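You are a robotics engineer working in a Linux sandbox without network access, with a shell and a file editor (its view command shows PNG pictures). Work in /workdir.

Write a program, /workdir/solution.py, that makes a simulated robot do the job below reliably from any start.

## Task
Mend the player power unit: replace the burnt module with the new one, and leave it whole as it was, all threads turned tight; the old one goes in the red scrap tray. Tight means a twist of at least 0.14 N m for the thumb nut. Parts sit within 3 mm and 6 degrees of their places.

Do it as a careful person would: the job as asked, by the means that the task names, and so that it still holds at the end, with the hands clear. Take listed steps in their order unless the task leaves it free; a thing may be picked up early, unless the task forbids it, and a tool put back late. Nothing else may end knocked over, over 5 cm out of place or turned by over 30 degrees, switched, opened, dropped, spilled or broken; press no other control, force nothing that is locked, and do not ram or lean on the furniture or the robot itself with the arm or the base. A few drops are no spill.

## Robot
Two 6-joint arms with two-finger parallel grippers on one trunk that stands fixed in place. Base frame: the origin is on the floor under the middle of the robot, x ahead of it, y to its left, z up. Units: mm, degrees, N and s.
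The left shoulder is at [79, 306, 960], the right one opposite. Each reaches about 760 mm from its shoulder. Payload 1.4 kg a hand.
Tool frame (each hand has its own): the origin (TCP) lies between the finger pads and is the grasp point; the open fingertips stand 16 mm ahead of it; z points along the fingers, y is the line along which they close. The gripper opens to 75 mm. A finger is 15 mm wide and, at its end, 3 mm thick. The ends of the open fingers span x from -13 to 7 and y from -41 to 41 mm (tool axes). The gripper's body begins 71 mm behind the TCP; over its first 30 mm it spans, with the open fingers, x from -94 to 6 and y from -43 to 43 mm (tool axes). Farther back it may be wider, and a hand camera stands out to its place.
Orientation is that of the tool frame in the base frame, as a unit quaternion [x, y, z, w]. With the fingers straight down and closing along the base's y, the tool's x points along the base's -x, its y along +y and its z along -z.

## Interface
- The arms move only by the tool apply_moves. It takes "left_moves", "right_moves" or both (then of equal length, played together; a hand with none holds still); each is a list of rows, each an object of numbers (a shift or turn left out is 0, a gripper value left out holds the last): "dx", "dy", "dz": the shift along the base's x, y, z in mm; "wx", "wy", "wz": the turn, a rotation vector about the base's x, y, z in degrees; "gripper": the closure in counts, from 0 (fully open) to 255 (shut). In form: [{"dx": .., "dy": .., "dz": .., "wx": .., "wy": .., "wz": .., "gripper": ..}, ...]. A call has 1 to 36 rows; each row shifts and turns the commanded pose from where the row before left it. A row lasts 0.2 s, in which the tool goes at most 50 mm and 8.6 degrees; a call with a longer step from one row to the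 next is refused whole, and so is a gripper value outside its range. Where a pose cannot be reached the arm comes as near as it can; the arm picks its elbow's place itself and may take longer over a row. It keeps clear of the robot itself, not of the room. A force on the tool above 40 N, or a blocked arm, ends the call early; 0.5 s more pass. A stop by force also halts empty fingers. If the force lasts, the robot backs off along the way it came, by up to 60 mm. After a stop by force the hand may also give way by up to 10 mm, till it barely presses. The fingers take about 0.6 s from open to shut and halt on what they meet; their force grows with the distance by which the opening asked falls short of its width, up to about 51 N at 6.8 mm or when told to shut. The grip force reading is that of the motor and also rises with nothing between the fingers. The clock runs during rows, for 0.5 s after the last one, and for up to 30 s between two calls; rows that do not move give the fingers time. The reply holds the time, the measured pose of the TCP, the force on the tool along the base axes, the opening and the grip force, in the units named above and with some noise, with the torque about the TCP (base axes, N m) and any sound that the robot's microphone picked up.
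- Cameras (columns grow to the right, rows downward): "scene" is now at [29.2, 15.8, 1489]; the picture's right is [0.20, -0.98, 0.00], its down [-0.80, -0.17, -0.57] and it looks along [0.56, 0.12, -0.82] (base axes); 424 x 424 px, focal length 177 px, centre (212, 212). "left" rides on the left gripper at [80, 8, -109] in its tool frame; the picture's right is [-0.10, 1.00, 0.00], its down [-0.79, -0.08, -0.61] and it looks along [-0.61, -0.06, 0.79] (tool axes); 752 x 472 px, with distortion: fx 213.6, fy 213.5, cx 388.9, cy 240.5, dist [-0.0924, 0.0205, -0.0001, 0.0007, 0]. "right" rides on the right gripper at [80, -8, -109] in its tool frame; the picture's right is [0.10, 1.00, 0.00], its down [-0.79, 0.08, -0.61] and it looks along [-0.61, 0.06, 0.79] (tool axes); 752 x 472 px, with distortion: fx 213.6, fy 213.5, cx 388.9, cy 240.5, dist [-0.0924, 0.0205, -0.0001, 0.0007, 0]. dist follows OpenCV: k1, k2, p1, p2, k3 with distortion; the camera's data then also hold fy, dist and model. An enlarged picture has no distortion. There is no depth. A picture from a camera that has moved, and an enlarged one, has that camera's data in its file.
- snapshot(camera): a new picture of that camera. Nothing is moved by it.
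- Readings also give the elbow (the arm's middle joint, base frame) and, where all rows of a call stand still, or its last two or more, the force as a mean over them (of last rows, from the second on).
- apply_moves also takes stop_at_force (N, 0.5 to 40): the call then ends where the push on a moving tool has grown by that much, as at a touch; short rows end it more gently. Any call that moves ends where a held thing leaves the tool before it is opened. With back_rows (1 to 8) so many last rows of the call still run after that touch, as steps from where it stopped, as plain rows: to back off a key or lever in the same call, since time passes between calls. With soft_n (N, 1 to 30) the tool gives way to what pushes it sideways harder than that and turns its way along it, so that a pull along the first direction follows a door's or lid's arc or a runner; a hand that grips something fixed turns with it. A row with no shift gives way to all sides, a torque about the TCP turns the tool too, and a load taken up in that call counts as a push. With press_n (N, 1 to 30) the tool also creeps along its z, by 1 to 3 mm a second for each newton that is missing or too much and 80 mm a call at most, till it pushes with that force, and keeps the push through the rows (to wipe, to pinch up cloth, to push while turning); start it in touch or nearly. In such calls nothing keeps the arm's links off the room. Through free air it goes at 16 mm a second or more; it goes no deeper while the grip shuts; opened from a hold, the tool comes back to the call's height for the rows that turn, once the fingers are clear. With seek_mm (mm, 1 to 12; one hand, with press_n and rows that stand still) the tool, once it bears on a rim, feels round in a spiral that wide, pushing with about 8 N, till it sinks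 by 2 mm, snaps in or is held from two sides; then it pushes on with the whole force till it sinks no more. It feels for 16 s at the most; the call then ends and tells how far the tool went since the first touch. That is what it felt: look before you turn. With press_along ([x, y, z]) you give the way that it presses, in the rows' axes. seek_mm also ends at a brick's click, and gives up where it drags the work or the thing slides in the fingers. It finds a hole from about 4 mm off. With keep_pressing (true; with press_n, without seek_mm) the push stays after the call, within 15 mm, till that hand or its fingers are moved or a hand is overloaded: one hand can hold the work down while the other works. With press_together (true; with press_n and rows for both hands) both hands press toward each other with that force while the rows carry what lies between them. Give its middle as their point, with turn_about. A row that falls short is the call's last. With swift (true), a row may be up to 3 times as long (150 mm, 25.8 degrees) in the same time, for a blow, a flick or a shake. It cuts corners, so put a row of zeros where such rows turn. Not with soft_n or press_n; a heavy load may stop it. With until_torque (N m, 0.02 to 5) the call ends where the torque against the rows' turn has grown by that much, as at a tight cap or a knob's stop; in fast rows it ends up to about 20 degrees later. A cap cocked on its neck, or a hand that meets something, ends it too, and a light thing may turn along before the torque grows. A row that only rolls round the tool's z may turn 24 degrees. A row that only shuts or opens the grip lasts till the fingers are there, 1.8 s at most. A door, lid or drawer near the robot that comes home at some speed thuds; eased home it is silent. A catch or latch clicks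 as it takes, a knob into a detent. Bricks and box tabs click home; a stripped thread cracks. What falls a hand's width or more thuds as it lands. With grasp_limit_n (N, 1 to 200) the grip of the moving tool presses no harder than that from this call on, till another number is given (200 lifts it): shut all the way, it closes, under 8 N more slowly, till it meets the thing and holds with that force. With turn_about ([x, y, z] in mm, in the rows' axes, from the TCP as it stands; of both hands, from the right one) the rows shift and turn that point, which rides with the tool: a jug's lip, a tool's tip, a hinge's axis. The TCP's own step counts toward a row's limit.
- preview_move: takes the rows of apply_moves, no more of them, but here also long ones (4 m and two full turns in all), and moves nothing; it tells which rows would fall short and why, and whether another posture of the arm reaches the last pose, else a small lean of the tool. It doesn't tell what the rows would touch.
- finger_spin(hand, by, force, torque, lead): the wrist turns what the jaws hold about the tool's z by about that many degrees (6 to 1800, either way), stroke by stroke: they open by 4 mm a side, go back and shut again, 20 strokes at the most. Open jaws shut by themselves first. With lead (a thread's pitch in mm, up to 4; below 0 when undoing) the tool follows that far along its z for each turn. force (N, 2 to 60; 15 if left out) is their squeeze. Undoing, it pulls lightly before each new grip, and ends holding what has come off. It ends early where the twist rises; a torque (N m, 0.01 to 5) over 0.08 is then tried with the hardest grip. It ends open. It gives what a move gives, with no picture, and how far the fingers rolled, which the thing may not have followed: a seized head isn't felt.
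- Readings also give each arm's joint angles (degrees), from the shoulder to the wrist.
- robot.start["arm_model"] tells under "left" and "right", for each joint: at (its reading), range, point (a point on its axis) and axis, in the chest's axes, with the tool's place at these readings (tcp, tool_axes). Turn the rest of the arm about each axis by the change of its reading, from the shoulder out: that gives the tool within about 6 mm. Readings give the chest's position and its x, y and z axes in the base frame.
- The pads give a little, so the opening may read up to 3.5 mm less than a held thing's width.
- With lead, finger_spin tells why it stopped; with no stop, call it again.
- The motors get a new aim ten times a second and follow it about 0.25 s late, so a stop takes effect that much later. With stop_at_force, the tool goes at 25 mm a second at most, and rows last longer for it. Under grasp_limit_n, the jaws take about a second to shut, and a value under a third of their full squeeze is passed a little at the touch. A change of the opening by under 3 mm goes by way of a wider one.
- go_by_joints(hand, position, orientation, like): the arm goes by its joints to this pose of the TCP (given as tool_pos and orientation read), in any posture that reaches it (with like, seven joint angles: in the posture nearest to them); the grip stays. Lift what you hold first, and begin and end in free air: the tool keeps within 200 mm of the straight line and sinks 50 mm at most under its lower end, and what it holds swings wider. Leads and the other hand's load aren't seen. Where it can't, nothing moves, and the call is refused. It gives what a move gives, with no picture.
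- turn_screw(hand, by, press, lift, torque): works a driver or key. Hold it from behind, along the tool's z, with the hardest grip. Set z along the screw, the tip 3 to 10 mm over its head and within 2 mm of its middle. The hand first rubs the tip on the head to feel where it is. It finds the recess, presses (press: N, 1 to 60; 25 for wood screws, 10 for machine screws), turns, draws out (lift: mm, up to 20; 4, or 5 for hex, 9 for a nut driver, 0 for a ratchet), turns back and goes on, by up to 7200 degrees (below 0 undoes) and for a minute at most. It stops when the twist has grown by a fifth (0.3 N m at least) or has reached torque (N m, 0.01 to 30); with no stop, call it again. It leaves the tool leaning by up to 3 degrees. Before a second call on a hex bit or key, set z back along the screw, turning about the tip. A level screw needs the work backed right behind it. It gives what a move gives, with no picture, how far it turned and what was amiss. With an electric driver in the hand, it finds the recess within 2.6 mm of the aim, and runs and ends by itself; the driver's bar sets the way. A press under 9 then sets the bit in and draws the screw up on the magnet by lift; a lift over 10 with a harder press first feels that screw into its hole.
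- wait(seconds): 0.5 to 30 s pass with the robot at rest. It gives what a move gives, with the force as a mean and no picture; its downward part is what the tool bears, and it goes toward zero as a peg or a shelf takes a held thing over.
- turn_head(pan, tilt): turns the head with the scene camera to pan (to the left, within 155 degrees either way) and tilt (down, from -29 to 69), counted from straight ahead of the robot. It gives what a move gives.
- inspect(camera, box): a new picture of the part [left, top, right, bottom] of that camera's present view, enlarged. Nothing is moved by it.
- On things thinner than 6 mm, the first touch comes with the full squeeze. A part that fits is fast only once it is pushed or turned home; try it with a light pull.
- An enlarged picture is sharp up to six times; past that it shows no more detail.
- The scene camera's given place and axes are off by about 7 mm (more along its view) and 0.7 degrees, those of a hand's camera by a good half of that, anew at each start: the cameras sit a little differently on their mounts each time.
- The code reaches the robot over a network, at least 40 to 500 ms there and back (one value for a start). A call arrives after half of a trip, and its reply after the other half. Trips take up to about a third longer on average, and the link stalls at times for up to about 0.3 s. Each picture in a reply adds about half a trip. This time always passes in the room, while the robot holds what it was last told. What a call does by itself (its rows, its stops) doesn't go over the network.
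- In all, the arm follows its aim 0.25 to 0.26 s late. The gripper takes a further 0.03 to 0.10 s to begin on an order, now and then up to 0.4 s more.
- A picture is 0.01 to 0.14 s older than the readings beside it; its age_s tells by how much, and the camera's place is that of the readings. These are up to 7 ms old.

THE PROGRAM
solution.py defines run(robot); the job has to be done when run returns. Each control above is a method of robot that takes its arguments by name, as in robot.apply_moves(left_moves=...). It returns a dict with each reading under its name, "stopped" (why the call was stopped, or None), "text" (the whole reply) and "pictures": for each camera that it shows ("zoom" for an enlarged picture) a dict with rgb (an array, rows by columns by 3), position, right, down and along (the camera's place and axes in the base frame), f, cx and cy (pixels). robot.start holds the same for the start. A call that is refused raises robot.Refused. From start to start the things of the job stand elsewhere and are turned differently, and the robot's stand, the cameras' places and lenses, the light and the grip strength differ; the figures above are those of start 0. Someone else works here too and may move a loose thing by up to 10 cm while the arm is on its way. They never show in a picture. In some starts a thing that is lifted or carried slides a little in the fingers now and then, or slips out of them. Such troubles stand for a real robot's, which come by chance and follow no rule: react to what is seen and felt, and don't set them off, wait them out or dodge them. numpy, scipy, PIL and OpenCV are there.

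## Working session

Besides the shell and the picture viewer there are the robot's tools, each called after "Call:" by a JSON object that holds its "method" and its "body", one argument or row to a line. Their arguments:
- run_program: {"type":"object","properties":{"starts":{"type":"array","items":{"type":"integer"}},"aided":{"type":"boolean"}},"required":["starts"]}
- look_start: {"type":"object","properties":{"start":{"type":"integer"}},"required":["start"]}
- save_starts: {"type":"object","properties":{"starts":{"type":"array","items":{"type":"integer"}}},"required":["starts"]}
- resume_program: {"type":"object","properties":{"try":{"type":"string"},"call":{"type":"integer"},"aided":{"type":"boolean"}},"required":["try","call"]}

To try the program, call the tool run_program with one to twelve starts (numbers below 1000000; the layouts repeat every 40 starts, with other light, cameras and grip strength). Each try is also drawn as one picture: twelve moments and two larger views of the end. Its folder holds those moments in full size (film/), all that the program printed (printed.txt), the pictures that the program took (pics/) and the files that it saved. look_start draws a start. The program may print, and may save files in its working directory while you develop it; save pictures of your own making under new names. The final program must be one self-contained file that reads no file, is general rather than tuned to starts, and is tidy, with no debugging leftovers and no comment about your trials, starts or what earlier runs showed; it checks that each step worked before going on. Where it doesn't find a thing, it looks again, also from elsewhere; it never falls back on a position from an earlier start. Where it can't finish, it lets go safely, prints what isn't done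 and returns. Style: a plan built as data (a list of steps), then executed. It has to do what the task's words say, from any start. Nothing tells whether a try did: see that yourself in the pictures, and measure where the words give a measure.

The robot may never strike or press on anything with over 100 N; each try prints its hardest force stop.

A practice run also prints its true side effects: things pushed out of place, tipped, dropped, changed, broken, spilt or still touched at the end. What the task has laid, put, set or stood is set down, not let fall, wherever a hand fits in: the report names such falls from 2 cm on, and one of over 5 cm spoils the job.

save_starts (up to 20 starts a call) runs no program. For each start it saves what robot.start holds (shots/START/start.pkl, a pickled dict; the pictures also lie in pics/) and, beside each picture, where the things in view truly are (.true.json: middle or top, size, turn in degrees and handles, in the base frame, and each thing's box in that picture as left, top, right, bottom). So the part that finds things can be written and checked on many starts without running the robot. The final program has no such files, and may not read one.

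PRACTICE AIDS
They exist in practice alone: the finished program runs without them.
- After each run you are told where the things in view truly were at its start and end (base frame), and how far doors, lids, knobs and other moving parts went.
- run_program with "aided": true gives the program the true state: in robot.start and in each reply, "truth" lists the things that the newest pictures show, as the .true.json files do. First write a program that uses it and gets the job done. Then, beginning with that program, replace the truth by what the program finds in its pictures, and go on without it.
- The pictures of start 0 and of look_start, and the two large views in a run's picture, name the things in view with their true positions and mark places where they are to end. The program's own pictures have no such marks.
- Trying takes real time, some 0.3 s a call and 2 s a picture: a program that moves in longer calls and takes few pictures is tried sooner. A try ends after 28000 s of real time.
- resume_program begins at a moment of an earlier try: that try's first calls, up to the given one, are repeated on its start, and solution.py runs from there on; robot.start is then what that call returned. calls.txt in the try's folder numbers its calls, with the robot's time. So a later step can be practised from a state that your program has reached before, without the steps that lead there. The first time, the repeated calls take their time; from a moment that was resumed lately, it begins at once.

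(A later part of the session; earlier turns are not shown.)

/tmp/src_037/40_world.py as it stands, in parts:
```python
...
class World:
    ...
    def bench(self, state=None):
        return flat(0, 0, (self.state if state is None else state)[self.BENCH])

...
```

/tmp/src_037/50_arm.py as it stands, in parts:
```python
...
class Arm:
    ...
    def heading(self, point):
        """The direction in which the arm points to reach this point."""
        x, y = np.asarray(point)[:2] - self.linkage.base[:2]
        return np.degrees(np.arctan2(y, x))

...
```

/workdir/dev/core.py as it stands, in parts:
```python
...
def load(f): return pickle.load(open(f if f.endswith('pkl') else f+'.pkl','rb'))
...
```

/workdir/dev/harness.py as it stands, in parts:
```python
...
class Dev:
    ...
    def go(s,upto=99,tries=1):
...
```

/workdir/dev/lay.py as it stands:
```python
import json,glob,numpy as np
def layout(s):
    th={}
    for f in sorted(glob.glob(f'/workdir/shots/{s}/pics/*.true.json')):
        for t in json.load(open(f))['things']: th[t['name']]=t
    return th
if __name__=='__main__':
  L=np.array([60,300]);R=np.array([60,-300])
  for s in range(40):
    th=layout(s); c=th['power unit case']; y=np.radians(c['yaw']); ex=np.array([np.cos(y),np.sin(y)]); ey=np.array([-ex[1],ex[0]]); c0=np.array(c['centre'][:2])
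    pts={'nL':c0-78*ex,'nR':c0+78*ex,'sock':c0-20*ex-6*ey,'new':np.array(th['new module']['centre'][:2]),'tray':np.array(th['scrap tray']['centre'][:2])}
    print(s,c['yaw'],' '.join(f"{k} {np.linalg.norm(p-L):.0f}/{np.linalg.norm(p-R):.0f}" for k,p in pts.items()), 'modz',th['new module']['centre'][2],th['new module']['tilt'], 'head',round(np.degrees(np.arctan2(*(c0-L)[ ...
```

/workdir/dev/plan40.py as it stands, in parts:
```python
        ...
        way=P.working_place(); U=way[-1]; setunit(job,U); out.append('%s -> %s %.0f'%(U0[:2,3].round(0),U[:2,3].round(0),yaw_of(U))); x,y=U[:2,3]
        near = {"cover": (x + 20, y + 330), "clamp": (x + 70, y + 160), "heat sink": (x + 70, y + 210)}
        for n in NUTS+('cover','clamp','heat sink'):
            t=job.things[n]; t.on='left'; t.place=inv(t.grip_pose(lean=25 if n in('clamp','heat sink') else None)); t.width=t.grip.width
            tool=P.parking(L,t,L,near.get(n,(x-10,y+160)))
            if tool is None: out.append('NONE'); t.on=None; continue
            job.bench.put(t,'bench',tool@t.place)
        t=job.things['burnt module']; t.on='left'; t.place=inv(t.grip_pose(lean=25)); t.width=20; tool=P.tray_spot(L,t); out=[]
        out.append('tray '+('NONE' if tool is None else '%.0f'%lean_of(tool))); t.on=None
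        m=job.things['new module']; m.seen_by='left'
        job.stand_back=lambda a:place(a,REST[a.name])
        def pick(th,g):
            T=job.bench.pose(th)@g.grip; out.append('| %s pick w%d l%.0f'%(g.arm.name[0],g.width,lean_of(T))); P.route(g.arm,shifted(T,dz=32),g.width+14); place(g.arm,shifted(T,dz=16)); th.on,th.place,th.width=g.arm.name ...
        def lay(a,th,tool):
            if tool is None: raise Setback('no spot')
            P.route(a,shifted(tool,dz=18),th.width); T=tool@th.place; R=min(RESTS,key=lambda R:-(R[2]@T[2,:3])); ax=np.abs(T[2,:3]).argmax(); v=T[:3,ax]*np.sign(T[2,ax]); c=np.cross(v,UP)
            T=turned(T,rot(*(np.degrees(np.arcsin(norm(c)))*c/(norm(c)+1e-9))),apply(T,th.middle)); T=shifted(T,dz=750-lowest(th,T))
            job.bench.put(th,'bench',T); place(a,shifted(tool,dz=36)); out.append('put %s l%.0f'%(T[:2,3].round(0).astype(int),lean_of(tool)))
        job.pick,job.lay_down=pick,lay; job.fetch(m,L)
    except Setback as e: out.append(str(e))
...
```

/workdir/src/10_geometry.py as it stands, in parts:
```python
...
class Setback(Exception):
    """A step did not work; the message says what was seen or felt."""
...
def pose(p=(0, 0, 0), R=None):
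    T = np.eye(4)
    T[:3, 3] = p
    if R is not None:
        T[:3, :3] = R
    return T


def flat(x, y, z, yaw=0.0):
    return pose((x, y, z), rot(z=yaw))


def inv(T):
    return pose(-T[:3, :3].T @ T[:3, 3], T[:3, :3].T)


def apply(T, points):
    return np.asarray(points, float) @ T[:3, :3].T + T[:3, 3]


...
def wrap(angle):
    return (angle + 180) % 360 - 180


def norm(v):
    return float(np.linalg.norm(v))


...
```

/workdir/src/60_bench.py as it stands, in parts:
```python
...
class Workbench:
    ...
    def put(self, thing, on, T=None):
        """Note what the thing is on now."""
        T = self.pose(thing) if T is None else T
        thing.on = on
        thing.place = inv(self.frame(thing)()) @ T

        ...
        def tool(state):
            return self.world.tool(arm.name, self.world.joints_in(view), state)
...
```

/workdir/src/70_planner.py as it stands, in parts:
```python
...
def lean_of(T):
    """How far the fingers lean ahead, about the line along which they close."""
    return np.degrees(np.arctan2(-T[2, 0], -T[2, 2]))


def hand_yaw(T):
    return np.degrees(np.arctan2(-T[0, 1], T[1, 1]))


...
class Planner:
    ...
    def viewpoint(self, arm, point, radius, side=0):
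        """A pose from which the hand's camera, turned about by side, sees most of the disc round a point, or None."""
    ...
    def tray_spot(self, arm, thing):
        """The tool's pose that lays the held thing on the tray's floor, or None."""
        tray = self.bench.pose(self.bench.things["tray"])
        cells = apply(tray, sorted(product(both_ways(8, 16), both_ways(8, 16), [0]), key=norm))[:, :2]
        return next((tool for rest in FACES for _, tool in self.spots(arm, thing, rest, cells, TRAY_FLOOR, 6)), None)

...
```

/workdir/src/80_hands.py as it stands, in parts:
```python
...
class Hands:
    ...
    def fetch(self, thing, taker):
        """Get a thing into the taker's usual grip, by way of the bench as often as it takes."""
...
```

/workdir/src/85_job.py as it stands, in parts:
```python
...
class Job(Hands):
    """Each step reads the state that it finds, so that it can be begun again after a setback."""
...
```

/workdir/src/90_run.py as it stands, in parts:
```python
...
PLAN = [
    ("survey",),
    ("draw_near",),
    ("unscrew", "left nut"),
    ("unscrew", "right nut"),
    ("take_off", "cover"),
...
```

```bash
cd /workdir; (timeout 560 python3 dev/findset.py '03[2-7]*/v*find_cover.pkl' > /tmp/f1.txt 2>&1; timeout 400 python3 dev/findset.py '03[2-7]*/v*find_pad.pkl' >> /tmp/f1.txt 2>&1 ) & timeout 570 python3 dev/findset.py '03[2-7]*/v*find_*nut.pkl' > /tmp/f2.txt 2>&1; cat /tmp/f1.txt /tmp/f2.txt | cut -c1-200
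```

```text
032_start0/v001      cover       s ok    8.2s worth 0.94 [526. 239. 802.] tilt 0 next [(0.38, 566, 292)]
032_start2/v001      cover       s FALSE 7.5s worth 0.64 [432.  28. 790.] tilt 0 next [(0.46, 442, -18)]
032_start2/v149      cover       l ok    3.5s worth 0.98 [425. 469. 775.] tilt 0 next []
032_start2/v150      cover       l ok    4.6s worth 0.93 [426. 467. 775.] tilt 0 next []
032_start2/v154      cover       l ok    4.5s worth 0.95 [419. 467. 776.] tilt 0 next []
032_start2/v155      cover       l ok    4.8s worth 0.94 [419. 467. 776.] tilt 0 next []
032_start3/v001      cover       s ok    6.2s worth 0.91 [467.  52. 800.] tilt 0 next []
032_start7/v001      cover       s ok    6.5s worth 0.92 [481.  49. 797.] tilt 0 next []
034_start0/v001      cover       s ok    6.4s worth 0.94 [526. 239. 802.] tilt 0 next [(0.38, 566, 292)]
034_start3/v001      cover       s ok    7.6s worth 0.91 [466.  52. 800.] tilt 0 next []
035_start0/v001      cover       s ok    7.8s worth 0.94 [526. 239. 802.] tilt 0 next [(0.38, 566, 292)]
035_start3/v001      cover       s ok    8.9s worth 0.91 [467.  52. 800.] tilt 0 next []
036_start0/v001      cover       s ok    9.0s worth 0.94 [526. 239. 802.] tilt 0 next [(0.38, 566, 292)]
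036_start3/v001      cover       s ok    8.9s worth 0.90 [467.  53. 800.] tilt 0 next []
037_start1/v001      cover       s ok    7.7s worth 0.95 [410. 128. 796.] tilt 0 next []
037_start1000/v001   cover       s ok    6.9s worth 0.98 [520. 244. 797.] tilt 0 next [(0.45, 555, 296)]
037_start1002/v001   cover       s FALSE 8.1s worth 0.59 [423.  34. 791.] tilt 0 next [(0.48, 436, -20)]
037_start1002/v052   cover       l ok    5.7s worth 0.97 [489. 446. 774.] tilt 0 next []
032_start0/v141      leftnut     l tilt  3.3s worth 0.90 [460. 354. 753.] tilt 0 next [] true [([454.0, 360.0, 757.0], 180)]
032_start0/v142      leftnut     l ok    2.7s worth 0.91 [460. 354. 755.] tilt 180 next []
032_start3/v165      leftnut     l ok    3.3s worth 0.92 [440. 136. 808.] tilt 0 next [(0.74, 462, 279)]
032_start3/v166      leftnut     s ok    2.7s worth 0.93 [443. 134. 804.] tilt 0 next [(0.74, 450, 263)]
032_start3/v167      leftnut     l tilt  2.2s worth 0.90 [460. 275. 806.] tilt 17 next [(0.88, 443, 135)] true [([462.0, 278.0, 812.0], 90), ([446.0, 140.0, 809.0], 0)]
032_start3/v168      leftnut     l ok    1.6s worth 0.98 [458. 276. 811.] tilt 90 next []
032_start3/v177      leftnut     l ok    1.6s worth 0.80 [430. 370. 771.] tilt 24 next []
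032_start3/v178      leftnut     l ok    0.8s worth 0.93 [434. 370. 757.] tilt 0 next []
032_start7/v176      rightnut    l ok    2.5s worth 0.85 [449.  74. 754.] tilt 0 next []
032_start7/v177      rightnut    l ok    1.8s worth 0.93 [449.  74. 754.] tilt 0 next []
037_start1000/v025   leftnut     l ok    2.1s worth 0.94 [418. 307. 806.] tilt 0 next [(0.77, 456, 146)]
037_start1000/v026   leftnut     l ok    1.5s worth 0.93 [415. 308. 811.] tilt 0 next []
037_start1000/v036   leftnut     s ok    1.2s worth 1.00 [457. 154. 807.] tilt 0 next []
037_start1000/v037   leftnut     l ok    1.9s worth 0.80 [454. 152. 811.] tilt 0 next []
037_start1000/v038   leftnut     r FALSE 2.9s worth 0.44 [ 748. -363.  762.] tilt 90 next []
037_start1000/v045   leftnut     r FALSE 1.3s worth 0.54 [445. 132. 775.] tilt 90 next []
037_start1000/v046   leftnut     l ok    1.8s worth 0.90 [456. 153. 811.] tilt 0 next []
037_start1000/v047   leftnut     l ok    1.5s worth 0.86 [453. 152. 811.] tilt 0 next []
037_start1000/v050   leftnut     l ok    2.3s worth 0.81 [455. 151. 808.] tilt 0 next []
037_start1000/v051   leftnut     s ok    1.4s worth 1.00 [457. 154. 807.] tilt 0 next []
037_start1000/v052   leftnut     l ok    1.9s worth 0.83 [449. 152. 820.] tilt 0 next []
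037_start1000/v060   leftnut     r FALSE 1.8s worth 0.54 [447. 141. 767.] tilt 90 next []
037_start1000/v061   leftnut     l ok    1.9s worth 0.82 [456. 153. 810.] tilt 0 next []
037_start1000/v062   leftnut     l ok    2.4s worth 0.87 [455. 148. 806.] tilt 0 next []
037_start1000/v065   leftnut     l ok    4.0s worth 0.84 [449. 153. 820.] tilt 0 next []
037_start1000/v066   leftnut     s ok    2.2s worth 1.00 [457. 154. 807.] tilt 0 next []
037_start1000/v067   leftnut     l ok    2.9s worth 0.78 [451. 153. 819.] tilt 0 next []
037_start1000/v075   leftnut     r FALSE 3.1s worth 0.51 [449. 131. 777.] tilt 90 next [(0.47, 420, 140)]
037_start1000/v076   leftnut     l ok    2.5s worth 0.91 [455. 152. 811.] tilt 0 next []
037_start1000/v077   leftnut     l ok    3.0s worth 0.87 [455. 148. 807.] tilt 0 next []
037_start1000/v080   leftnut     l ok    4.0s worth 0.77 [451. 152. 815.] tilt 15 next []
037_start1000/v081   leftnut     s ok    2.5s worth 1.00 [457. 154. 807.] tilt 0 next []
037_start1000/v082   leftnut     l ok    3.3s worth 0.81 [449. 153. 819.] tilt 0 next []
037_start1000/v091   leftnut     r FALSE 2.7s worth 0.49 [449. 132. 774.] tilt 90 next [(0.37, 423, 133)]
037_start1000/v092   leftnut     l ok    2.5s worth 0.90 [456. 153. 811.] tilt 0 next []
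037_start1000/v093   leftnut     l ok    3.0s worth 0.90 [451. 156. 819.] tilt 0 next []
037_start1000/v112   rightnut    l ok    4.2s worth 0.86 [400. 374. 759.] tilt 0 next []
037_start1000/v113   rightnut    l ok    1.5s worth 0.90 [399. 373. 759.] tilt 0 next []
Counter({'none': 37, 'ok': 31, 'FALSE': 5, 'tilt': 2})
```

```bash
cd /workdir; python3 - <<'EOF'
import sys; sys.path.insert(0,'dev')
from core import *
for r in ('037_start1','032_start3','032_start7','032_start2'):
    out=[]
    for f in sorted(glob.glob(f'runs/{r}/v*nut.pkl')):
        d=load(f); tr=d['truth'] or []; c=[t for t in tr if t['name']=='power unit case']
        if not c: continue
        U=inv(flat(*c[0]['centre'][:2],750,c[0]['yaw']))
        n=sorted((round(float(apply(U,t['centre'])[0])),t['centre'][2]-750,wrap(t['yaw']-c[0]['yaw'])) for t in tr if 'nut' in t['name'])
        out.append((f.split('/')[-1][:4],n))
    print(r); [print('  ',o) for o in out[:2]+out[-4:]]
print([t for t in tr if 'nut' in t['name']])
EOF
cat /tmp/f1.txt | tail -22 | cut -c1-160; grep -h "tighten<" runs/032*/log.txt | head -3 | cut -c1-200
```

```text
037_start1
   ('v014', [(-78, 59.0, 0.0), (78, 59.0, 0.0)])
   ('v016', [(-78, 60.0, -130.0), (78, 59.0, 0.0)])
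   ('v193', [(-78, 62.0, -125.0), (77, 59.0, -33.0)])
   ('v195', [(-79, 60.0, 164.0), (77, 59.0, -33.0)])
   ('v197', [(-77, 60.0, -159.0), (78, 59.0, -33.0)])
   ('v199', [(-79, 59.0, -99.0), (77, 59.0, -33.0)])
032_start3
   ('v014', [(-77, 59.0, 0.0), (78, 59.0, 0.0)])
   ('v016', [(-77, 60.0, -130.0), (78, 59.0, 0.0)])
   ('v193', [(-78, 61.0, -20.0), (77, 59.0, 0.0)])
   ('v195', [(-78, 61.0, 142.0), (77, 59.0, 0.0)])
   ('v197', [(-78, 60.0, -55.0), (77, 59.0, 0.0)])
   ('v199', [(-77, 59.0, 45.0), (79, 59.0, 0.0)])
032_start7
   ('v014', [(-77, 59.0, 0.0), (78, 59.0, 0.0)])
   ('v016', [(-78, 60.0, -130.0), (78, 59.0, 0.0)])
   ('v209', [(-78, 62.0, 58.0), (77, 59.0, -41.0)])
   ('v211', [(-78, 62.0, 20.0), (77, 59.0, -41.0)])
   ('v213', [(-78, 60.0, -150.0), (78, 59.0, -42.0)])
   ('v215', [(-78, 59.0, -97.0), (78, 59.0, -41.0)])
032_start2
   ('v014', [(-78, 59.0, 0.0), (79, 59.0, 0.0)])
   ('v016', [(-78, 60.0, -133.0), (79, 59.0, 0.0)])
   ('v195', [(-78, 62.0, 160.0), (79, 59.0, 12.0)])
   ('v197', [(-78, 61.0, -73.0), (79, 59.0, 12.0)])
   ('v199', [(-79, 60.0, 52.0), (78, 59.0, 11.0)])
   ('v201', [(-79, 59.0, 6.0), (78, 59.0, 11.0)])
[{'name': 'thumb nut', 'centre': [453.0, 281.0, 809.0], 'size': [22.0, 21.0, 14.0], 'yaw': -91.0, 'tilt': 0, 'foot_top_z': [802.0, 816.0]}, {'name': 'thumb nut', 'centre': [434.0, 126.0, 809.0], 'size': [22.0, 21.0, 14.0], 'yaw': -86.0, 'tilt': 0, 'foot_top_z': [802.0, 816.0]}]
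032_start3/v001      cover       s ok    6.2s worth 0.91 [467.  52. 800.] tilt 0 next []
032_start7/v001      cover       s ok    6.5s worth 0.92 [481.  49. 797.] tilt 0 next []
034_start0/v001      cover       s ok    6.4s worth 0.94 [526. 239. 802.] tilt 0 next [(0.38, 566, 292)]
034_start3/v001      cover       s ok    7.6s worth 0.91 [466.  52. 800.] tilt 0 next []
035_start0/v001      cover       s ok    7.8s worth 0.94 [526. 239. 802.] tilt 0 next [(0.38, 566, 292)]
035_start3/v001      cover       s ok    8.9s worth 0.91 [467.  52. 800.] tilt 0 next []
036_start0/v001      cover       s ok    9.0s worth 0.94 [526. 239. 802.] tilt 0 next [(0.38, 566, 292)]
036_start3/v001      cover       s ok    8.9s worth 0.90 [467.  53. 800.] tilt 0 next []
037_start1/v001      cover       s ok    7.7s worth 0.95 [410. 128. 796.] tilt 0 next []
037_start1000/v001   cover       s ok    6.9s worth 0.98 [520. 244. 797.] tilt 0 next [(0.45, 555, 296)]
037_start1002/v001   cover       s FALSE 8.1s worth 0.59 [423.  34. 791.] tilt 0 next [(0.48, 436, -20)]
037_start1002/v052   cover       l ok    5.7s worth 0.97 [489. 446. 774.] tilt 0 next []
037_start1002/v053   cover       l ok    5.6s worth 0.96 [489. 446. 773.] tilt 0 next []
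037_start25/v001     cover       s ok    8.8s worth 0.95 [409.  43. 795.] tilt 0 next [(0.32, 416, -20)]
Counter({'ok': 18, 'FALSE': 2})
032_start0/v006      pad         s ok    2.2s worth 0.97 [ 606. -113.  761.] tilt 0 next []
032_start2/v006      pad         s ok    1.7s worth 0.92 [ 509. -201.  755.] tilt 0 next []
032_start2/v203      pad         s ok    1.3s worth 0.93 [ 511. -200.  750.] tilt 0 next []
032_start2/v208      pad         s ok    1.3s worth 0.93 [ 509. -199.  753.] tilt 0 next []
032_start2/v213      pad         s ok    1.3s worth 0.93 [ 509. -199.  753.] tilt 0 next []
032_start2/v218      pad         s ok    1.8s worth 0.93 [ 509. -199.  753.] tilt 0 next []
032_start3/v006      pad         s ok    3.7s worth 1.00 [ 612. -111.  755.] tilt 0 next []
832.2 #412 l tighten<screw_on U [78.7 -2.3 58.7] F [-0.5, -0.2, 0.6] op 53.5   ['fingers rolled: 900.0', 'strokes: 7']
867.6 #420 l tighten<screw_on U [77.6 -6.1 58.3] F [0.0, 0.2, 0.3] op 33.0  the twist at the wrist rose to the torque asked for ['fingers rolled: 150.0', 'strokes: 4', 'stopped: the twist at the wrist
998.7 #470 l tighten<screw_on U [-80.7   2.1  58.4] F [-0.1, -0.1, -0.5] op 33.0   ['fingers rolled: 900.0', 'strokes: 7']
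```

```bash
cd /workdir; sed -i 's/R=min(RESTS,key=lambda R:-(R\[2\]@T\[2,:3\])); //; s/near = {"cover": (x + 20, y + 330), "clamp": (x + 70, y + 160), "heat sink": (x + 70, y + 210)}/near = {k:(x+v[0],y+v[1]) for k,v in ASIDE.items()}/; s/(x-10,y+160)/(x+25,y+150)/' dev/plan40.py
python3 - <<'EOF'
p='/workdir/dev/plan40.py'; s=open(p).read()
s=s.replace("job.bench.put(t,'bench',tool@t.place)\n","job.bench.put(t,'bench',tool@t.place); out.append((job.bench.pose(t)[:2,3]-(x,y)).round().astype(int))\n")
s=s.replace("tool=P.tray_spot(L,t); out=[]\n","tool=P.tray_spot(L,t)\n        def vp(th):\n            b=job.bench; T=b.pose(th); top=np.r_[apply(T,th.middle)[:2],apply(T,th.corners)[:,2].max()]; on=th.on; th.on=None; r=[]\n            for a in (L,job.right):\n                V=P.viewpoint(a,top,th.size.max()/2); r.append('-' if V is None else '%d/%d/%d/%d'%(norm(V[:2,3]-top[:2]),V[2,3]-top[2],lean_of(V),wrap(hand_yaw(V)-a.heading(top))))\n            th.on=on; return r\n        if os.environ.get('VP'): out=[vp(job.things['tray'])]\n")
s=s.replace("m=job.things['new module']; m.seen_by='left'\n","m=job.things['new module']; m.seen_by='left'\n        if os.environ.get('VP'): out.append(vp(m)); raise Setback('')\n")
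s=s.replace("job.pick,job.lay_down=pick,lay;","job.pick,job.lay_down=pick,lay; job.in_hand=lambda a,t:True;")
open(p,'w').write(s)
EOF
cd dev; (VP=1 timeout 550 python3 plan40.py > /tmp/p1.txt 2>&1 &) ; timeout 560 python3 plan40.py > /tmp/p2.txt 2>&1; cat /tmp/p1.txt /tmp/p2.txt | cut -c1-250; tail -12 /tmp/f1.txt | cut -c1-150
```

```text
0 390 ['0/90/20/0', '0/90/29/0'] tray 25 ['25/90/40/0', '0/90/0/60']  1.3s
1 240 ['0/90/20/0', '0/90/0/0'] tray 25 ['50/90/40/0', '175/130/29/-30']  2.6s
2 290 ['24/90/40/0', '0/90/0/0'] tray 35 ['0/90/40/0', '0/90/0/0']  1.4s
3 390 ['24/90/29/0', '0/90/9/0'] tray 35 ['0/90/29/0', '24/90/40/0']  1.1s
4 340 ['24/90/29/0', '0/90/0/0'] tray 25 ['75/90/40/0', '125/180/9/0']  1.7s
5 240 ['0/90/20/0', '0/90/0/0'] tray 25 ['24/90/40/0', '149/180/20/-30']  2.1s
6 340 ['0/90/29/0', '0/90/0/0'] tray 25 ['49/90/40/0', '175/90/9/0']  1.7s
7 390 ['24/90/29/0', '0/90/9/0'] tray 35 ['0/90/29/0', '74/90/40/0']  1.1s
8 340 ['0/90/20/0', '0/90/0/0'] tray 25 ['0/90/29/0', '24/90/40/0']  1.2s
9 340 ['25/90/40/0', '0/90/0/0'] tray 45 ['150/90/40/0', '149/130/20/0']  2.1s
10 290 ['0/90/20/0', '0/90/0/0'] tray 25 ['0/90/29/0', '0/90/20/0']  1.4s
11 290 ['0/90/29/0', '0/90/0/0'] tray 25 ['24/90/40/0', '0/130/0/30']  1.4s
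12 340 ['25/90/40/0', '0/90/0/0'] tray 45 ['0/90/29/0', '0/90/0/0']  1.8s
13 390 ['0/90/29/0', '0/90/9/0'] tray 25 ['49/90/40/0', '150/90/9/0']  1.3s
14 240 ['0/90/20/0', '0/90/0/0'] tray 25 ['0/90/0/0', '0/90/0/0']  1.3s
15 290 ['0/90/20/0', '0/90/29/0'] tray 25 ['0/90/29/0', '0/90/20/0']  1.9s
16 390 ['24/90/40/0', '0/90/9/0'] tray 45 ['75/90/40/0', '0/90/29/0']  1.7s
17 340 ['25/90/29/0', '0/90/0/0'] tray 35 ['0/90/20/0', '0/90/0/0']  1.8s
18 340 ['0/90/20/0', '0/90/9/0'] tray 25 ['0/90/9/0', '0/90/29/0']  1.2s
19 390 ['0/90/29/0', '0/90/9/0'] tray 25 ['0/90/9/0', '0/90/29/0']  1.5s
20 340 ['25/90/29/0', '0/90/0/0'] tray 25 ['25/90/40/0', '49/90/9/0']  1.4s
21 340 ['0/90/20/0', '0/90/9/0'] tray 25 ['0/90/29/0', '0/90/40/0']  1.3s
22 340 ['25/90/29/0', '0/90/0/0'] tray 35 ['0/90/40/0', '0/90/20/0']  1.3s
23 340 ['0/90/20/0', '0/90/0/0'] tray 25 ['75/90/29/0', '74/180/20/-30']  2.1s
24 340 ['0/90/29/0', '0/90/0/0'] tray 25 ['0/90/9/0', '0/90/9/0']  1.3s
25 290 ['25/90/29/0', '0/90/0/0'] tray 35 ['99/90/40/0', '75/180/0/60']  2.3s
26 340 ['0/90/29/0', '0/90/0/0'] tray 25 ['0/90/40/0', '0/90/29/0']  1.2s
27 290 ['0/90/20/0', '0/90/0/0'] tray 25 ['0/90/0/0', '0/90/40/0']  2.1s
28 290 ['0/90/20/0', '0/90/0/0'] tray 25 ['0/90/20/0', '0/90/29/0']  1.6s
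29 290 ['0/90/20/0', '0/90/0/0'] tray 25 ['50/90/40/0', '175/130/9/0']  2.0s
30 340 ['25/90/40/0', '0/90/0/0'] tray 45 ['0/90/29/0', '0/90/0/0']  2.0s
31 240 ['0/90/29/0', '0/90/0/0'] tray 25 ['0/90/29/0', '0/90/9/0']  1.2s
32 290 ['0/90/20/0', '0/90/0/0'] tray 25 ['0/90/40/0', '0/90/9/0']  1.7s
33 390 ['24/90/40/0', '0/90/0/0'] tray 35 ['100/90/40/0', '0/90/40/0']  1.8s
34 440 ['24/90/29/0', '0/90/20/0'] tray 35 ['50/90/40/0', '49/90/40/0']  1.6s
35 290 ['0/90/20/0', '0/90/9/0'] tray 25 ['25/90/20/0', '25/130/9/0']  1.3s
36 440 ['25/90/29/0', '0/90/29/0'] tray 35 ['0/90/40/0', '100/90/40/0']  2.0s
37 390 ['24/90/29/0', '0/90/29/0'] tray 35 ['49/90/40/0', '0/90/9/0']  1.6s
38 290 ['0/90/20/0', '0/90/0/0'] tray 25 ['75/90/20/0', '99/130/20/-30']  1.8s
39 290 ['0/90/20/0', '0/90/0/0'] tray 25 ['0/90/9/0', '0/90/20/0']  1.5s
0 390 [528. 250.] -> [455. 225.] -95 [ 19 144] [ 19 198] [ 19 342] [ 91 162] [ 91 216] tray 25 | r pick w20 l10 put [438  -9] l10 | l pick w20 l15 3.1s
1 240 [401. 130.] -> [401. 225.] -95 [ 31 158] [-23 158] [ 13 338] [ 67 194] [-41 212] tray 25 | l pick w20 l40 put [324 383] l40 | l pick w20 l15 10.1s
2 290 [440. -10.] -> [440. 225.] -95 [ 24 152] [ 78 152] [ 24 332] [ 60 206] [-30 188] tray 35 | r pick w20 l10 put [428  53] l10 | l pick w20 l15 2.7s
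3 390 [471.  64.] -> [455. 225.] -95 [ 19 144] [ 19 198] [ 19 342] [ 91 162] [ 91 216] tray 35 | l pick w32 l30 put [546 333] l30 | l pick w20 l15 2.6s
4 340 [479. 111.] -> [440. 225.] -95 [ 20 144] [ 20 198] [ 20 324] [ 92 162] [110 216] tray 25 | r pick w20 l20 put [442  63] l20 | l pick w20 l15 2.8s
5 240 [395. 135.] -> [395. 225.] -95 [ 19 158] [ 73 158] [ 19 338] [ 55 212] [-35 212] tray 25 | l pick w32 l30 put [360 365] l30 | l pick w20 l15 7.0s
6 340 [486. 116.] -> [440. 225.] -95 [ 20 144] [ 20 198] [ 20 324] [ 92 162] [110 216] tray 25 | r pick w32 l40 put [442  63] l40 | l pick w20 l15 4.3s
7 390 [486.  68.] -> [455. 225.] -95 [ 19 144] [ 19 198] [ 19 342] [ 91 162] [ 91 216] tray 35 | l pick w20 l25 put [420 369] l25 | l pick w20 l15 5.0s
8 340 [476. 143.] -> [440. 225.] -95 [ 20 158] [ 74 158] [ 20 338] [128 158] [ 74 212] tray 25 | l pick w32 l25 put [406 383] l25 | l pick w20 l15 4.5s
9 340 [492.  25.] -> [440. 225.] -95 [ 20 152] [ 74 152] [ 20 332] [110 188] [128 116] tray 45 | r pick w20 l35 put [442  53] l35 | l pick w20 l15 8.4s
10 290 [415.  98.] -> [415. 225.] -95 [ 31 144] [-23 144] [ 13 324] [ 85 162] [-23 216] tray 25 | r pick w20 l10 put [410  63] l10 | l pick w20 l15 3.5s
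11 290 [454.  -6.] -> [440. 225.] -95 [ 24 148] [ 24 202] [  6 328] [ 78 166] [-30 184] tray 25 | r pick w32 l10 put [428  49] l10 | l pick w20 l15 3.8s
12 340 [473.  96.] -> [440. 225.] -95 [ 20 152] [ 74 152] [ 20 332] [110 188] [128 116] tray 45 | r pick w20 l10 put [424  53] l10 | l pick w20 l15 3.4s
13 390 [537. 145.] -> [455. 225.] -95 [ 19 158] [ 73 158] [ 19 338] [109 194] [109 248] tray 25 | r pick w32 l25 put [456  59] l25 | l pick w20 l15 3.7s
14 240 [389. 142.] -> [389. 225.] -95 [ 25 158] [-29 158] [ 25 338] [ 79 158] [-47 212] tray 25 | l pick w20 l15 1.6s
15 290 [485. 339.] -> [440. 305.] -95 [ 24 150] [-12 186] [ 24 330] [ 78 168] [-48 240] tray 25 | r pick w20 l10 put [374 167] l34 | l pick w20 l15 5.6s
16 390 [518.  32.] -> [455. 225.] -95 [ 19 148] [ 73 148] [ 19 328] [109 184] [109 112] tray 45 | r pick w20 l25 put [456  49] l25 | l pick w20 l15 3.9s
17 340 [437.  72.] -> [437. 225.] -95 [ 23 148] [ 77 148] [ 23 328] [113 184] [131 238] tray 35 | r pick w20 l10 put [424  49] l10 | l pick w20 l15 2.8s
18 340 [461. 189.] -> [440. 225.] -95 [ 20 158] [ 74 158] [ 20 338] [128 158] [ 74 212] tray 25 | l pick w20 l10 put [406 383] l10 | l pick w20 l15 5.6s
19 390 [552. 275.] -> [455. 225.] -95 [ 19 158] [ 73 158] [ 19 338] [109 194] [109 248] tray 25 | l pick w20 l10 put [420 383] l10 | l pick w20 l15 6.3s
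20 340 [488. 102.] -> [440. 225.] -95 [ 20 148] [ 74 148] [ 20 328] [110 184] [128 238] tray 25 | r pick w20 l30 put [442  49] l30 | l pick w20 l15 4.6s
21 340 [487. 196.] -> [440. 225.] -95 [ 20 158] [ 74 158] [ 20 338] [128 158] [ 74 212] tray 25 | l pick w20 l20 put [406 383] l20 | l pick w20 l15 5.2s
22 340 [476.  56.] -> [440. 225.] -95 [ 20 148] [ 74 148] [ 20 328] [110 184] [128 238] tray 35 | r pick w20 l10 put [424  49] l10 | l pick w20 l15 2.3s
23 340 [474. 182.] -> [440. 225.] -95 [ 20 158] [ 74 158] [ 20 338] [128 158] [ 74 212] tray 25 | r pick w32 l25 put [442  59] l25 | l pick w20 l15 4.6s
24 340 [458. 148.] -> [440. 225.] -95 [ 20 144] [ 20 198] [ 20 324] [ 92 162] [110 216] tray 25 | l pick w20 l15 0.7s
25 290 [414.  43.] -> [414. 225.] -95 [ 32 152] [-22 152] [ 14 332] [ 86 152] [ 86 224] tray 35 | r pick w32 l45 put [410  53] l-25 | l pick w20 l15 3.1s
26 340 [476.  95.] -> [440. 225.] -95 [ 20 148] [ 74 148] [ 20 328] [110 184] [128 238] tray 25 | r pick w32 l20 put [442  49] l20 | l pick w20 l15 2.7s
27 290 [451. 294.] -> [440. 285.] -95 [ 24 152] [ 78 152] [ 24 332] [ 60 206] [-30 206] tray 25 | l pick w20 l15 1.7s
28 290 [429. 250.] -> [429. 225.] -95 [ 17 144] [ 71 144] [ 17 324] [ 71 198] [-19 216] tray 25 | l pick w20 l15 1.6s
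29 290 [436. 122.] -> [436. 225.] -95 [ 28 144] [ 28 198] [ 10 324] [ 82 162] [-26 180] tray 25 | r pick w32 l30 put [353 219] l30 | l pick w32 l-30 put [374 351] l40 | l pick w20 l15 8.2s
30 340 [495.  26.] -> [440. 225.] -95 [ 20 152] [ 74 152] [ 20 332] [110 188] [128 116] tray 45 | r pick w20 l10 put [424  53] l10 | l pick w20 l15 3.3s
31 240 [372.  48.] -> [372. 225.] -95 [ 24 148] [ 24 202] [ 24 328] [ 96 166] [ 96 238] tray 25 | r pick w20 l10 put [378  49] l10 | l pick w20 l15 2.6s
32 290 [416. 130.] -> [416. 225.] -95 [ 30 144] [ 30 198] [ 12 324] [ 84 162] [-24 180] tray 25 | r pick w20 l5 put [410  63] l-21 | l pick w20 l15 3.9s
33 390 [530.  52.] -> [455. 225.] -95 [ 19 148] [ 73 148] [ 19 328] [109 184] [109 112] tray 35 | r pick w20 l35 put [456  49] l35 | l pick w20 l15 2.6s
34 440 [521.  98.] -> [505. 225.] -95 [ 19 158] [ 73 140] [ 19 320] [-35 158] [ 73 194] tray 35 | l pick w32 l45 put [506  95] l45 | l pick w20 l15 4.2s
35 290 [427. 232.] -> [427. 240.] -95 [ 19 143] [ 19 197] [ 19 323] [ 91 161] [ 91 233] tray 25 | l pick w20 l30 1.5s
36 440 [521. 217.] -> [505. 225.] -95 [ 19 158] [-35 158] [ 19 320] [ 73 140] [  37 -130] tray 35 | l pick w20 l40 put [488  41] l40 | l pick w20 l15 5.1s
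37 390 [485. 203.] -> [455. 225.] -95 [ 19 148] [ 73 148] [ 19 328] [109 184] [109 112] tray 35 | r pick w20 l10 put [438  49] l10 | l pick w20 l15 3.7s
38 290 [436. 130.] -> [436. 225.] -95 [ 28 158] [-26 158] [ 28 338] [ 82 158] [ 46 212] tray 25 | r pick w20 l10 put [428  59] l10 | l pick w20 l15 4.4s
39 290 [405. 164.] -> [405. 225.] -95 [ 23 158] [ 77 158] [ 23 338] [113 194] [  5 212] tray 25 | l pick w20 l15 1.2s
034_start0/v006      pad         s ok    1.8s worth 0.97 [ 606. -113.  761.] tilt 0 next []
034_start3/v006      pad         s ok    2.1s worth 0.99 [ 612. -111.  755.] tilt 0 next []
035_start0/v006      pad         s ok    1.3s worth 0.97 [ 606. -113.  761.] tilt 0 next []
035_start3/v006      pad         s ok    1.3s worth 1.00 [ 611. -110.  755.] tilt 0 next []
036_start0/v006      pad         s ok    1.1s worth 0.97 [ 606. -113.  760.] tilt 0 next []
036_start3/v006      pad         s ok    1.6s worth 0.97 [ 613. -111.  754.] tilt 0 next []
037_start1/v006      pad         s ok    5.1s worth 0.82 [477. -57. 759.] tilt 0 next []
037_start1/v201      pad         s FALSE 1.2s worth 0.86 [482. -58. 756.] tilt 0 next []
037_start1000/v006   pad         s ok    1.4s worth 0.97 [ 617. -109.  760.] tilt 0 next []
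037_start1002/v008   pad         s ok    1.5s worth 0.94 [ 510. -208.  750.] tilt 0 next []
037_start25/v006     pad         s ok    1.6s worth 0.94 [ 508. -207.  752.] tilt 0 next []
Counter({'ok': 18, 'FALSE': 4})
```

```bash
cd /workdir; cp -r src /tmp/src_038; cat > solution.py <<'EOF'
import sys; sys.path.insert(0,'/workdir/dev')
from harness import *
core.Job.get=lambda s,n: s.fetch(s.things[n],s.left)
PLAN[2:]=[("get","new module"),("scrap","new module"),("put_back",),("stand_clear",)]
def run(robot):
    core.ATTEMPTS=4
    Dev(robot).go(tries=2)
EOF
```

```text
(no output)
```

Call:
{"method": "run_program", "body": {
  "starts": [25,29,5,9,13,23],
  "aided": true
}}

```text
start 25: the program ran to its end; ended at 249 s after 112 calls; force stops 0; side effects: none; picture: runs/038_start25/film.png
truly, at the start (base frame, mm): power unit case middle [414.0, 43.0, 780.0], turned -83.0 degrees; vented cover middle [414.0, 43.0, 793.0], turned -83.0 degrees; new module middle [542.0, -243.0, 760.0], turned -130.0 degrees; thumb nut middle [404.0, 121.0, 809.0], turned -83.0 degrees; thumb nut middle [424.0, -34.0, 809.0], turned -83.0 degrees; red scrap tray top [414.0, -193.0, 754.0], turned 51.0 degrees; scrap tray middle [414.0, -193.0, 760.0], turned 51.0 degrees; parts pad middle [514.0, -204.0, 754.0], turned -90.0 degrees
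truly, at the end (base frame, mm): power unit case middle [408.0, 227.0, 780.0], turned -96.0 degrees; vented cover middle [408.0, 227.0, 793.0], turned -96.0 degrees; new module middle [448.0, 337.0, 760.0], turned 176.0 degrees; thumb nut middle [416.0, 304.0, 809.0], turned -96.0 degrees; thumb nut middle [400.0, 149.0, 809.0], turned -96.0 degrees; red scrap tray top [414.0, -193.0, 754.0], turned 51.0 degrees; desoldering pump middle [720.0, 428.0, 759.0], turned -34.0 degrees; power unit leaflet middle [432.0, -523.0, 883.0], turned -90.0 degrees; tweezers leg middle [764.0, 259.0, 755.0], turned to -0.0 degrees (shut 0.0, open 4.0); steel tweezers middle [753.0, 258.0, 751.0], turned -173.0 degrees; scrap tray middle [414.0, -193.0, 760.0], turned 51.0 degrees; steel rule middle [761.0, 128.0, 751.0], turned -172.0 degrees; blue thread tape middle [805.0, 479.0, 756.0], turned -90.0 degrees; red test probe middle [796.0, 204.0, 755.0], turned -155.0 degrees; power supply board middle [840.0, 310.0, 761.0], turned -14.0 degrees; red test lead middle [816.0, 195.0, 763.0]
truly, parts that move: meter dial turns from 0 (shut) to 180 (open) degrees: 90 at the start, 90 to 90 on the way, 90 at the end; tweezers leg turns from 0 (shut) to 4 (open) degrees: -0 at the start, -0 to -0 on the way, -0 at the end; narrow ribbon cable turns from -12 (shut) to 80 (open) degrees: 2 at the start, 2 to 2 on the way, 2 at the end
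get new module: the new module does not show where it lay
get new module: the new module does not show where it lay
get new module: no clear way for the left arm
get new module: no clear way for the left arm

start 29: the program ran to its end; ended at 538 s after 216 calls; force stops 0; side effects: none; picture: runs/038_start29/film.png
truly, at the start (base frame, mm): power unit case middle [436.0, 122.0, 780.0], turned -78.0 degrees; heat sink middle [426.0, 140.0, 781.0], turned -78.0 degrees; vented cover middle [436.0, 122.0, 793.0], turned -78.0 degrees; new module middle [533.0, -149.0, 760.0], turned 16.0 degrees; thumb nut middle [419.0, 198.0, 809.0], turned -78.0 degrees; thumb nut middle [453.0, 46.0, 809.0], turned -78.0 degrees; red scrap tray top [429.0, -64.0, 754.0], turned -92.0 degrees; scrap tray middle [429.0, -64.0, 760.0], turned -92.0 degrees; parts pad middle [515.0, -104.0, 754.0], turned -90.0 degrees; power unit leaflet middle [413.0, -400.0, 883.0], turned -91.0 degrees; soldering iron middle [668.0, -205.0, 789.0], turned 0.0 degrees
truly, at the end (base frame, mm): power unit case middle [433.0, 138.0, 780.0], turned -77.0 degrees; heat sink middle [423.0, 156.0, 781.0], turned -77.0 degrees; vented cover middle [433.0, 138.0, 793.0], turned -77.0 degrees; new module middle [429.0, -66.0, 761.0], turned -5.0 degrees; heat sink clamp middle [423.0, 156.0, 789.0], turned -77.0 degrees; thumb nut middle [416.0, 214.0, 809.0], turned -77.0 degrees; thumb nut middle [450.0, 62.0, 809.0], turned -77.0 degrees; burnt module middle [423.0, 156.0, 771.0], turned -77.0 degrees; red scrap tray top [429.0, -64.0, 754.0], turned -92.0 degrees; power unit leaflet middle [413.0, -400.0, 883.0], turned -91.0 degrees; scrap tray middle [429.0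, -64.0, 760.0], turned -92.0 degrees
truly, parts that move: tweezers leg turns from 0 (shut) to 4 (open) degrees: -0 at the start, -0 to -0 on the way, -0 at the end; top grey drawer unit drawer slides from 0 (shut) to 455 (open) mm: 0 at the start, 0 to 0 on the way, 0 at the end; pump plunger slides from 0 (shut) to 36 (open) mm: -0 at the start, -0 to -0 on the way, -0 at the end; narrow ribbon cable turns from -12 (shut) to 80 (open) degrees: 2 at the start, 2 to 2 on the way, 2 at the end; wide ribbon cable turns from -12 (shut) to 80 (open) degrees: -0 at the start, -0 to -0 on the way, -0 at the end
get new module: the new module does not show where it lay
get new module: the new module does not show where it lay
scrap new module: the tray is not to be found
reached step 6 537.9 #216

start 5: the program ran to its end; ended at 253 s after 125 calls; force stops 0; side effects: none; picture: runs/038_start5/film.png
truly, at the start (base frame, mm): power unit case middle [395.0, 135.0, 780.0], turned -99.0 degrees; heat sink middle [392.0, 155.0, 781.0], turned -99.0 degrees; vented cover middle [395.0, 135.0, 793.0], turned -99.0 degrees; new module middle [496.0, -90.0, 757.0], turned 46.0 degrees; thumb nut middle [407.0, 212.0, 809.0], turned -99.0 degrees; thumb nut middle [382.0, 58.0, 809.0], turned -99.0 degrees; red scrap tray top [365.0, -46.0, 754.0], turned -121.0 degrees; scrap tray middle [365.0, -46.0, 760.0], turned -121.0 degrees; parts pad middle [465.0, -55.0, 754.0], turned -90.0 degrees; power unit leaflet middle [382.0, -354.0, 883.0], turned -93.0 degrees; soldering iron middle [618.0, -155.0, 789.0], turned 0.0 degrees; player front panel middle [672.0, 172.0, 789.0], turned -5.0 degrees; solder reel middle [586.0, -228.0, 761.0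], turned 0.0 degrees; large cross screwdriver middle [624.0, 126.0, 795.0], turned -178.0 degrees; iron stand middle [629.0, -155.0, 779.0], turned -90.0 degrees
truly, at the end (base frame, mm): power unit case middle [393.0, 131.0, 780.0], turned -100.0 degrees; heat sink middle [391.0, 151.0, 781.0], turned -100.0 degrees; vented cover middle [393.0, 131.0, 793.0], turned -100.0 degrees; new module middle [365.0, -50.0, 761.0], turned 38.0 degrees; heat sink clamp middle [391.0, 151.0, 789.0], turned -100.0 degrees; thumb nut middle [406.0, 208.0, 809.0], turned -100.0 degrees; thumb nut middle [380.0, 54.0, 809.0], turned -100.0 degrees; burnt module middle [391.0, 151.0, 771.0], turned -100.0 degrees; red scrap tray top [365.0, -46.0, 754.0], turned -121.0 degrees; power unit leaflet middle [382.0, -354.0, 883.0], turned -93.0 degrees; scrap tray middle [365.0, -46.0, 760.0], turned -121.0 degrees
truly, parts that move: meter dial turns from 0 (shut) to 180 (open) degrees: 90 at the start, 90 to 90 on the way, 90 at the end; tweezers leg turns from 0 (shut) to 4 (open) degrees: -0 at the start, -0 to -0 on the way, -0 at the end
reached step 6 253.3 #125

start 9: the program ran to its end; ended at 291 s after 130 calls; force stops 0; side effects: none; picture: runs/038_start9/film.png
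truly, at the start (base frame, mm): power unit case middle [492.0, 25.0, 780.0], turned -120.0 degrees; heat sink middle [496.0, 45.0, 781.0], turned -120.0 degrees; vented cover middle [492.0, 25.0, 793.0], turned -120.0 degrees; new module middle [575.0, -270.0, 757.0], turned -110.0 degrees; thumb nut middle [531.0, 93.0, 809.0], turned -120.0 degrees; thumb nut middle [453.0, -43.0, 809.0], turned -120.0 degrees; red scrap tray top [440.0, -225.0, 754.0], turned -90.0 degrees; scrap tray middle [440.0, -225.0, 760.0], turned -90.0 degrees; parts pad middle [565.0, -205.0, 754.0], turned -90.0 degrees
truly, at the end (base frame, mm): power unit case middle [485.0, 13.0, 780.0], turned -121.0 degrees; heat sink middle [490.0, 33.0, 781.0], turned -121.0 degrees; vented cover middle [485.0, 13.0, 793.0], turned -121.0 degrees; new module middle [440.0, -231.0, 761.0], turned -72.0 degrees; heat sink clamp middle [490.0, 34.0, 789.0], turned -121.0 degrees; thumb nut middle [525.0, 80.0, 809.0], turned -121.0 degrees; thumb nut middle [444.0, -53.0, 809.0], turned -121.0 degrees; burnt module middle [490.0, 34.0, 771.0], turned -121.0 degrees; red scrap tray top [440.0, -225.0, 754.0], turned -90.0 degrees; scrap tray middle [440.0, -225.0, 760.0], turned -90.0 degrees; power unit leaflet middle [489.0, -525.0, 883.0], turned -90.0 degrees
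truly, parts that move: tweezers leg turns from 0 (shut) to 4 (open) degrees: -0 at the start, -0 to -0 on the way, -0 at the end
reached step 6 291.4 #130

start 13: the program ran to its end; ended at 724 s after 284 calls; force stops 0; side effects: none; picture: runs/038_start13/film.png
truly, at the start (base frame, mm): power unit case middle [537.0, 145.0, 780.0], turned -116.0 degrees; vented cover middle [537.0, 145.0, 793.0], turned -116.0 degrees; new module middle [569.0, -106.0, 757.0], turned 78.0 degrees; thumb nut middle [503.0, 75.0, 809.0], turned -116.0 degrees; red scrap tray top [490.0, -75.0, 754.0], turned -90.0 degrees; scrap tray middle [490.0, -75.0, 760.0], turned -90.0 degrees; parts pad middle [615.0, -55.0, 754.0], turned -90.0 degrees
truly, at the end (base frame, mm): power unit case middle [538.0, 143.0, 780.0], turned -116.0 degrees; heat sink middle [541.0, 164.0, 781.0], turned -116.0 degrees; vented cover middle [538.0, 143.0, 793.0], turned -116.0 degrees; new module middle [485.0, -60.0, 761.0], turned -22.0 degrees; heat sink clamp middle [541.0, 164.0, 789.0], turned -116.0 degrees; thumb nut middle [572.0, 214.0, 809.0], turned -116.0 degrees; thumb nut middle [504.0, 73.0, 809.0], turned -116.0 degrees; burnt module middle [541.0, 164.0, 771.0], turned -116.0 degrees; red scrap tray top [491.0, -76.0, 754.0], turned -90.0 degrees; power unit leaflet middle [540.0, -377.0, 883.0], turned -90.0 degrees
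truly, parts that move: top grey drawer unit drawer slides from 0 (shut) to 455 (open) mm: 0 at the start, 0 to 0 on the way, 0 at the end; tweezers leg turns from 0 (shut) to 4 (open) degrees: -0 at the start, -0 to -0 on the way, -0 at the end; narrow ribbon cable turns from -12 (shut) to 80 (open) degrees: 2 at the start, 2 to 2 on the way, 2 at the end; wide ribbon cable turns from -12 (shut) to 80 (open) degrees: -0 at the start, -0 to -0 on the way, -0 at the end; pump release button slides from 0 (shut) to 2 (open) mm: -0 at the start, -0 to -0 on the way, -0 at the end; pump plunger slides from 0 (shut) to 36 (open) mm: -0 at the start, -0 to -0 on the way, -0 at the end
get new module: the fingers closed to 24.9 mm on the new module, which is 32 wide
get new module: the new module is not to be found
get new module: the new module does not show where it lay
scrap new module: the tray is not to be found
reached step 6 724.1 #284

start 23: the program ran to its end; ended at 688 s after 249 calls; force stops 0; side effects: player front was pushed out of place; picture: runs/038_start23/film.png
truly, at the start (base frame, mm): power unit case middle [474.0, 182.0, 780.0], turned -39.0 degrees; vented cover middle [474.0, 182.0, 793.0], turned -39.0 degrees; new module middle [536.0, -120.0, 757.0], turned 75.0 degrees; thumb nut middle [414.0, 231.0, 809.0], turned -39.0 degrees; thumb nut middle [535.0, 133.0, 809.0], turned -39.0 degrees; red scrap tray top [440.0, -75.0, 754.0], turned -90.0 degrees; scrap tray middle [440.0, -75.0, 760.0], turned -90.0 degrees; parts pad middle [565.0, -55.0, 754.0], turned -90.0 degrees; power unit leaflet middle [489.0, -375.0, 883.0], turned -90.0 degrees
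truly, at the end (base frame, mm): power unit case middle [472.0, 189.0, 780.0], turned -38.0 degrees; heat sink middle [453.0, 197.0, 781.0], turned -38.0 degrees; vented cover middle [472.0, 189.0, 793.0], turned -38.0 degrees; new module middle [442.0, -79.0, 761.0], turned 29.0 degrees; heat sink clamp middle [452.0, 197.0, 789.0], turned -38.0 degrees; thumb nut middle [411.0, 237.0, 809.0], turned -38.0 degrees; thumb nut middle [533.0, 141.0, 809.0], turned -38.0 degrees; burnt module middle [452.0, 197.0, 771.0], turned -38.0 degrees; red scrap tray top [440.0, -75.0, 754.0], turned -90.0 degrees; power unit leaflet middle [499.0, -377.0, 883.0], turned -92.0 degrees; scrap tray middle [440.0, -75.0, 760.0], turned -90.0 degrees
truly, parts that move: meter dial turns from 0 (shut) to 180 (open) degrees: 90 at the start, 90 to 90 on the way, 90 at the end; top grey drawer unit drawer slides from 0 (shut) to 455 (open) mm: 0 at the start, 0 to 0 on the way, 0 at the end; narrow ribbon cable turns from -12 (shut) to 80 (open) degrees: 2 at the start, 2 to 2 on the way, 2 at the end; wide ribbon cable turns from -12 (shut) to 80 (open) degrees: -0 at the start, -0 to -0 on the way, -0 at the end; pump plunger slides from 0 (shut) to 36 (open) mm: -0 at the start, -0 to -0 on the way, -0 at the end; tweezers leg turns from 0 (shut) to 4 (open) degrees: -0 at the start, -0 to -0 on the way, -0 at the end
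get new module: the new module does not show where it lay
scrap new module: the tray is not to be found
reached step 6 688.2 #249
```

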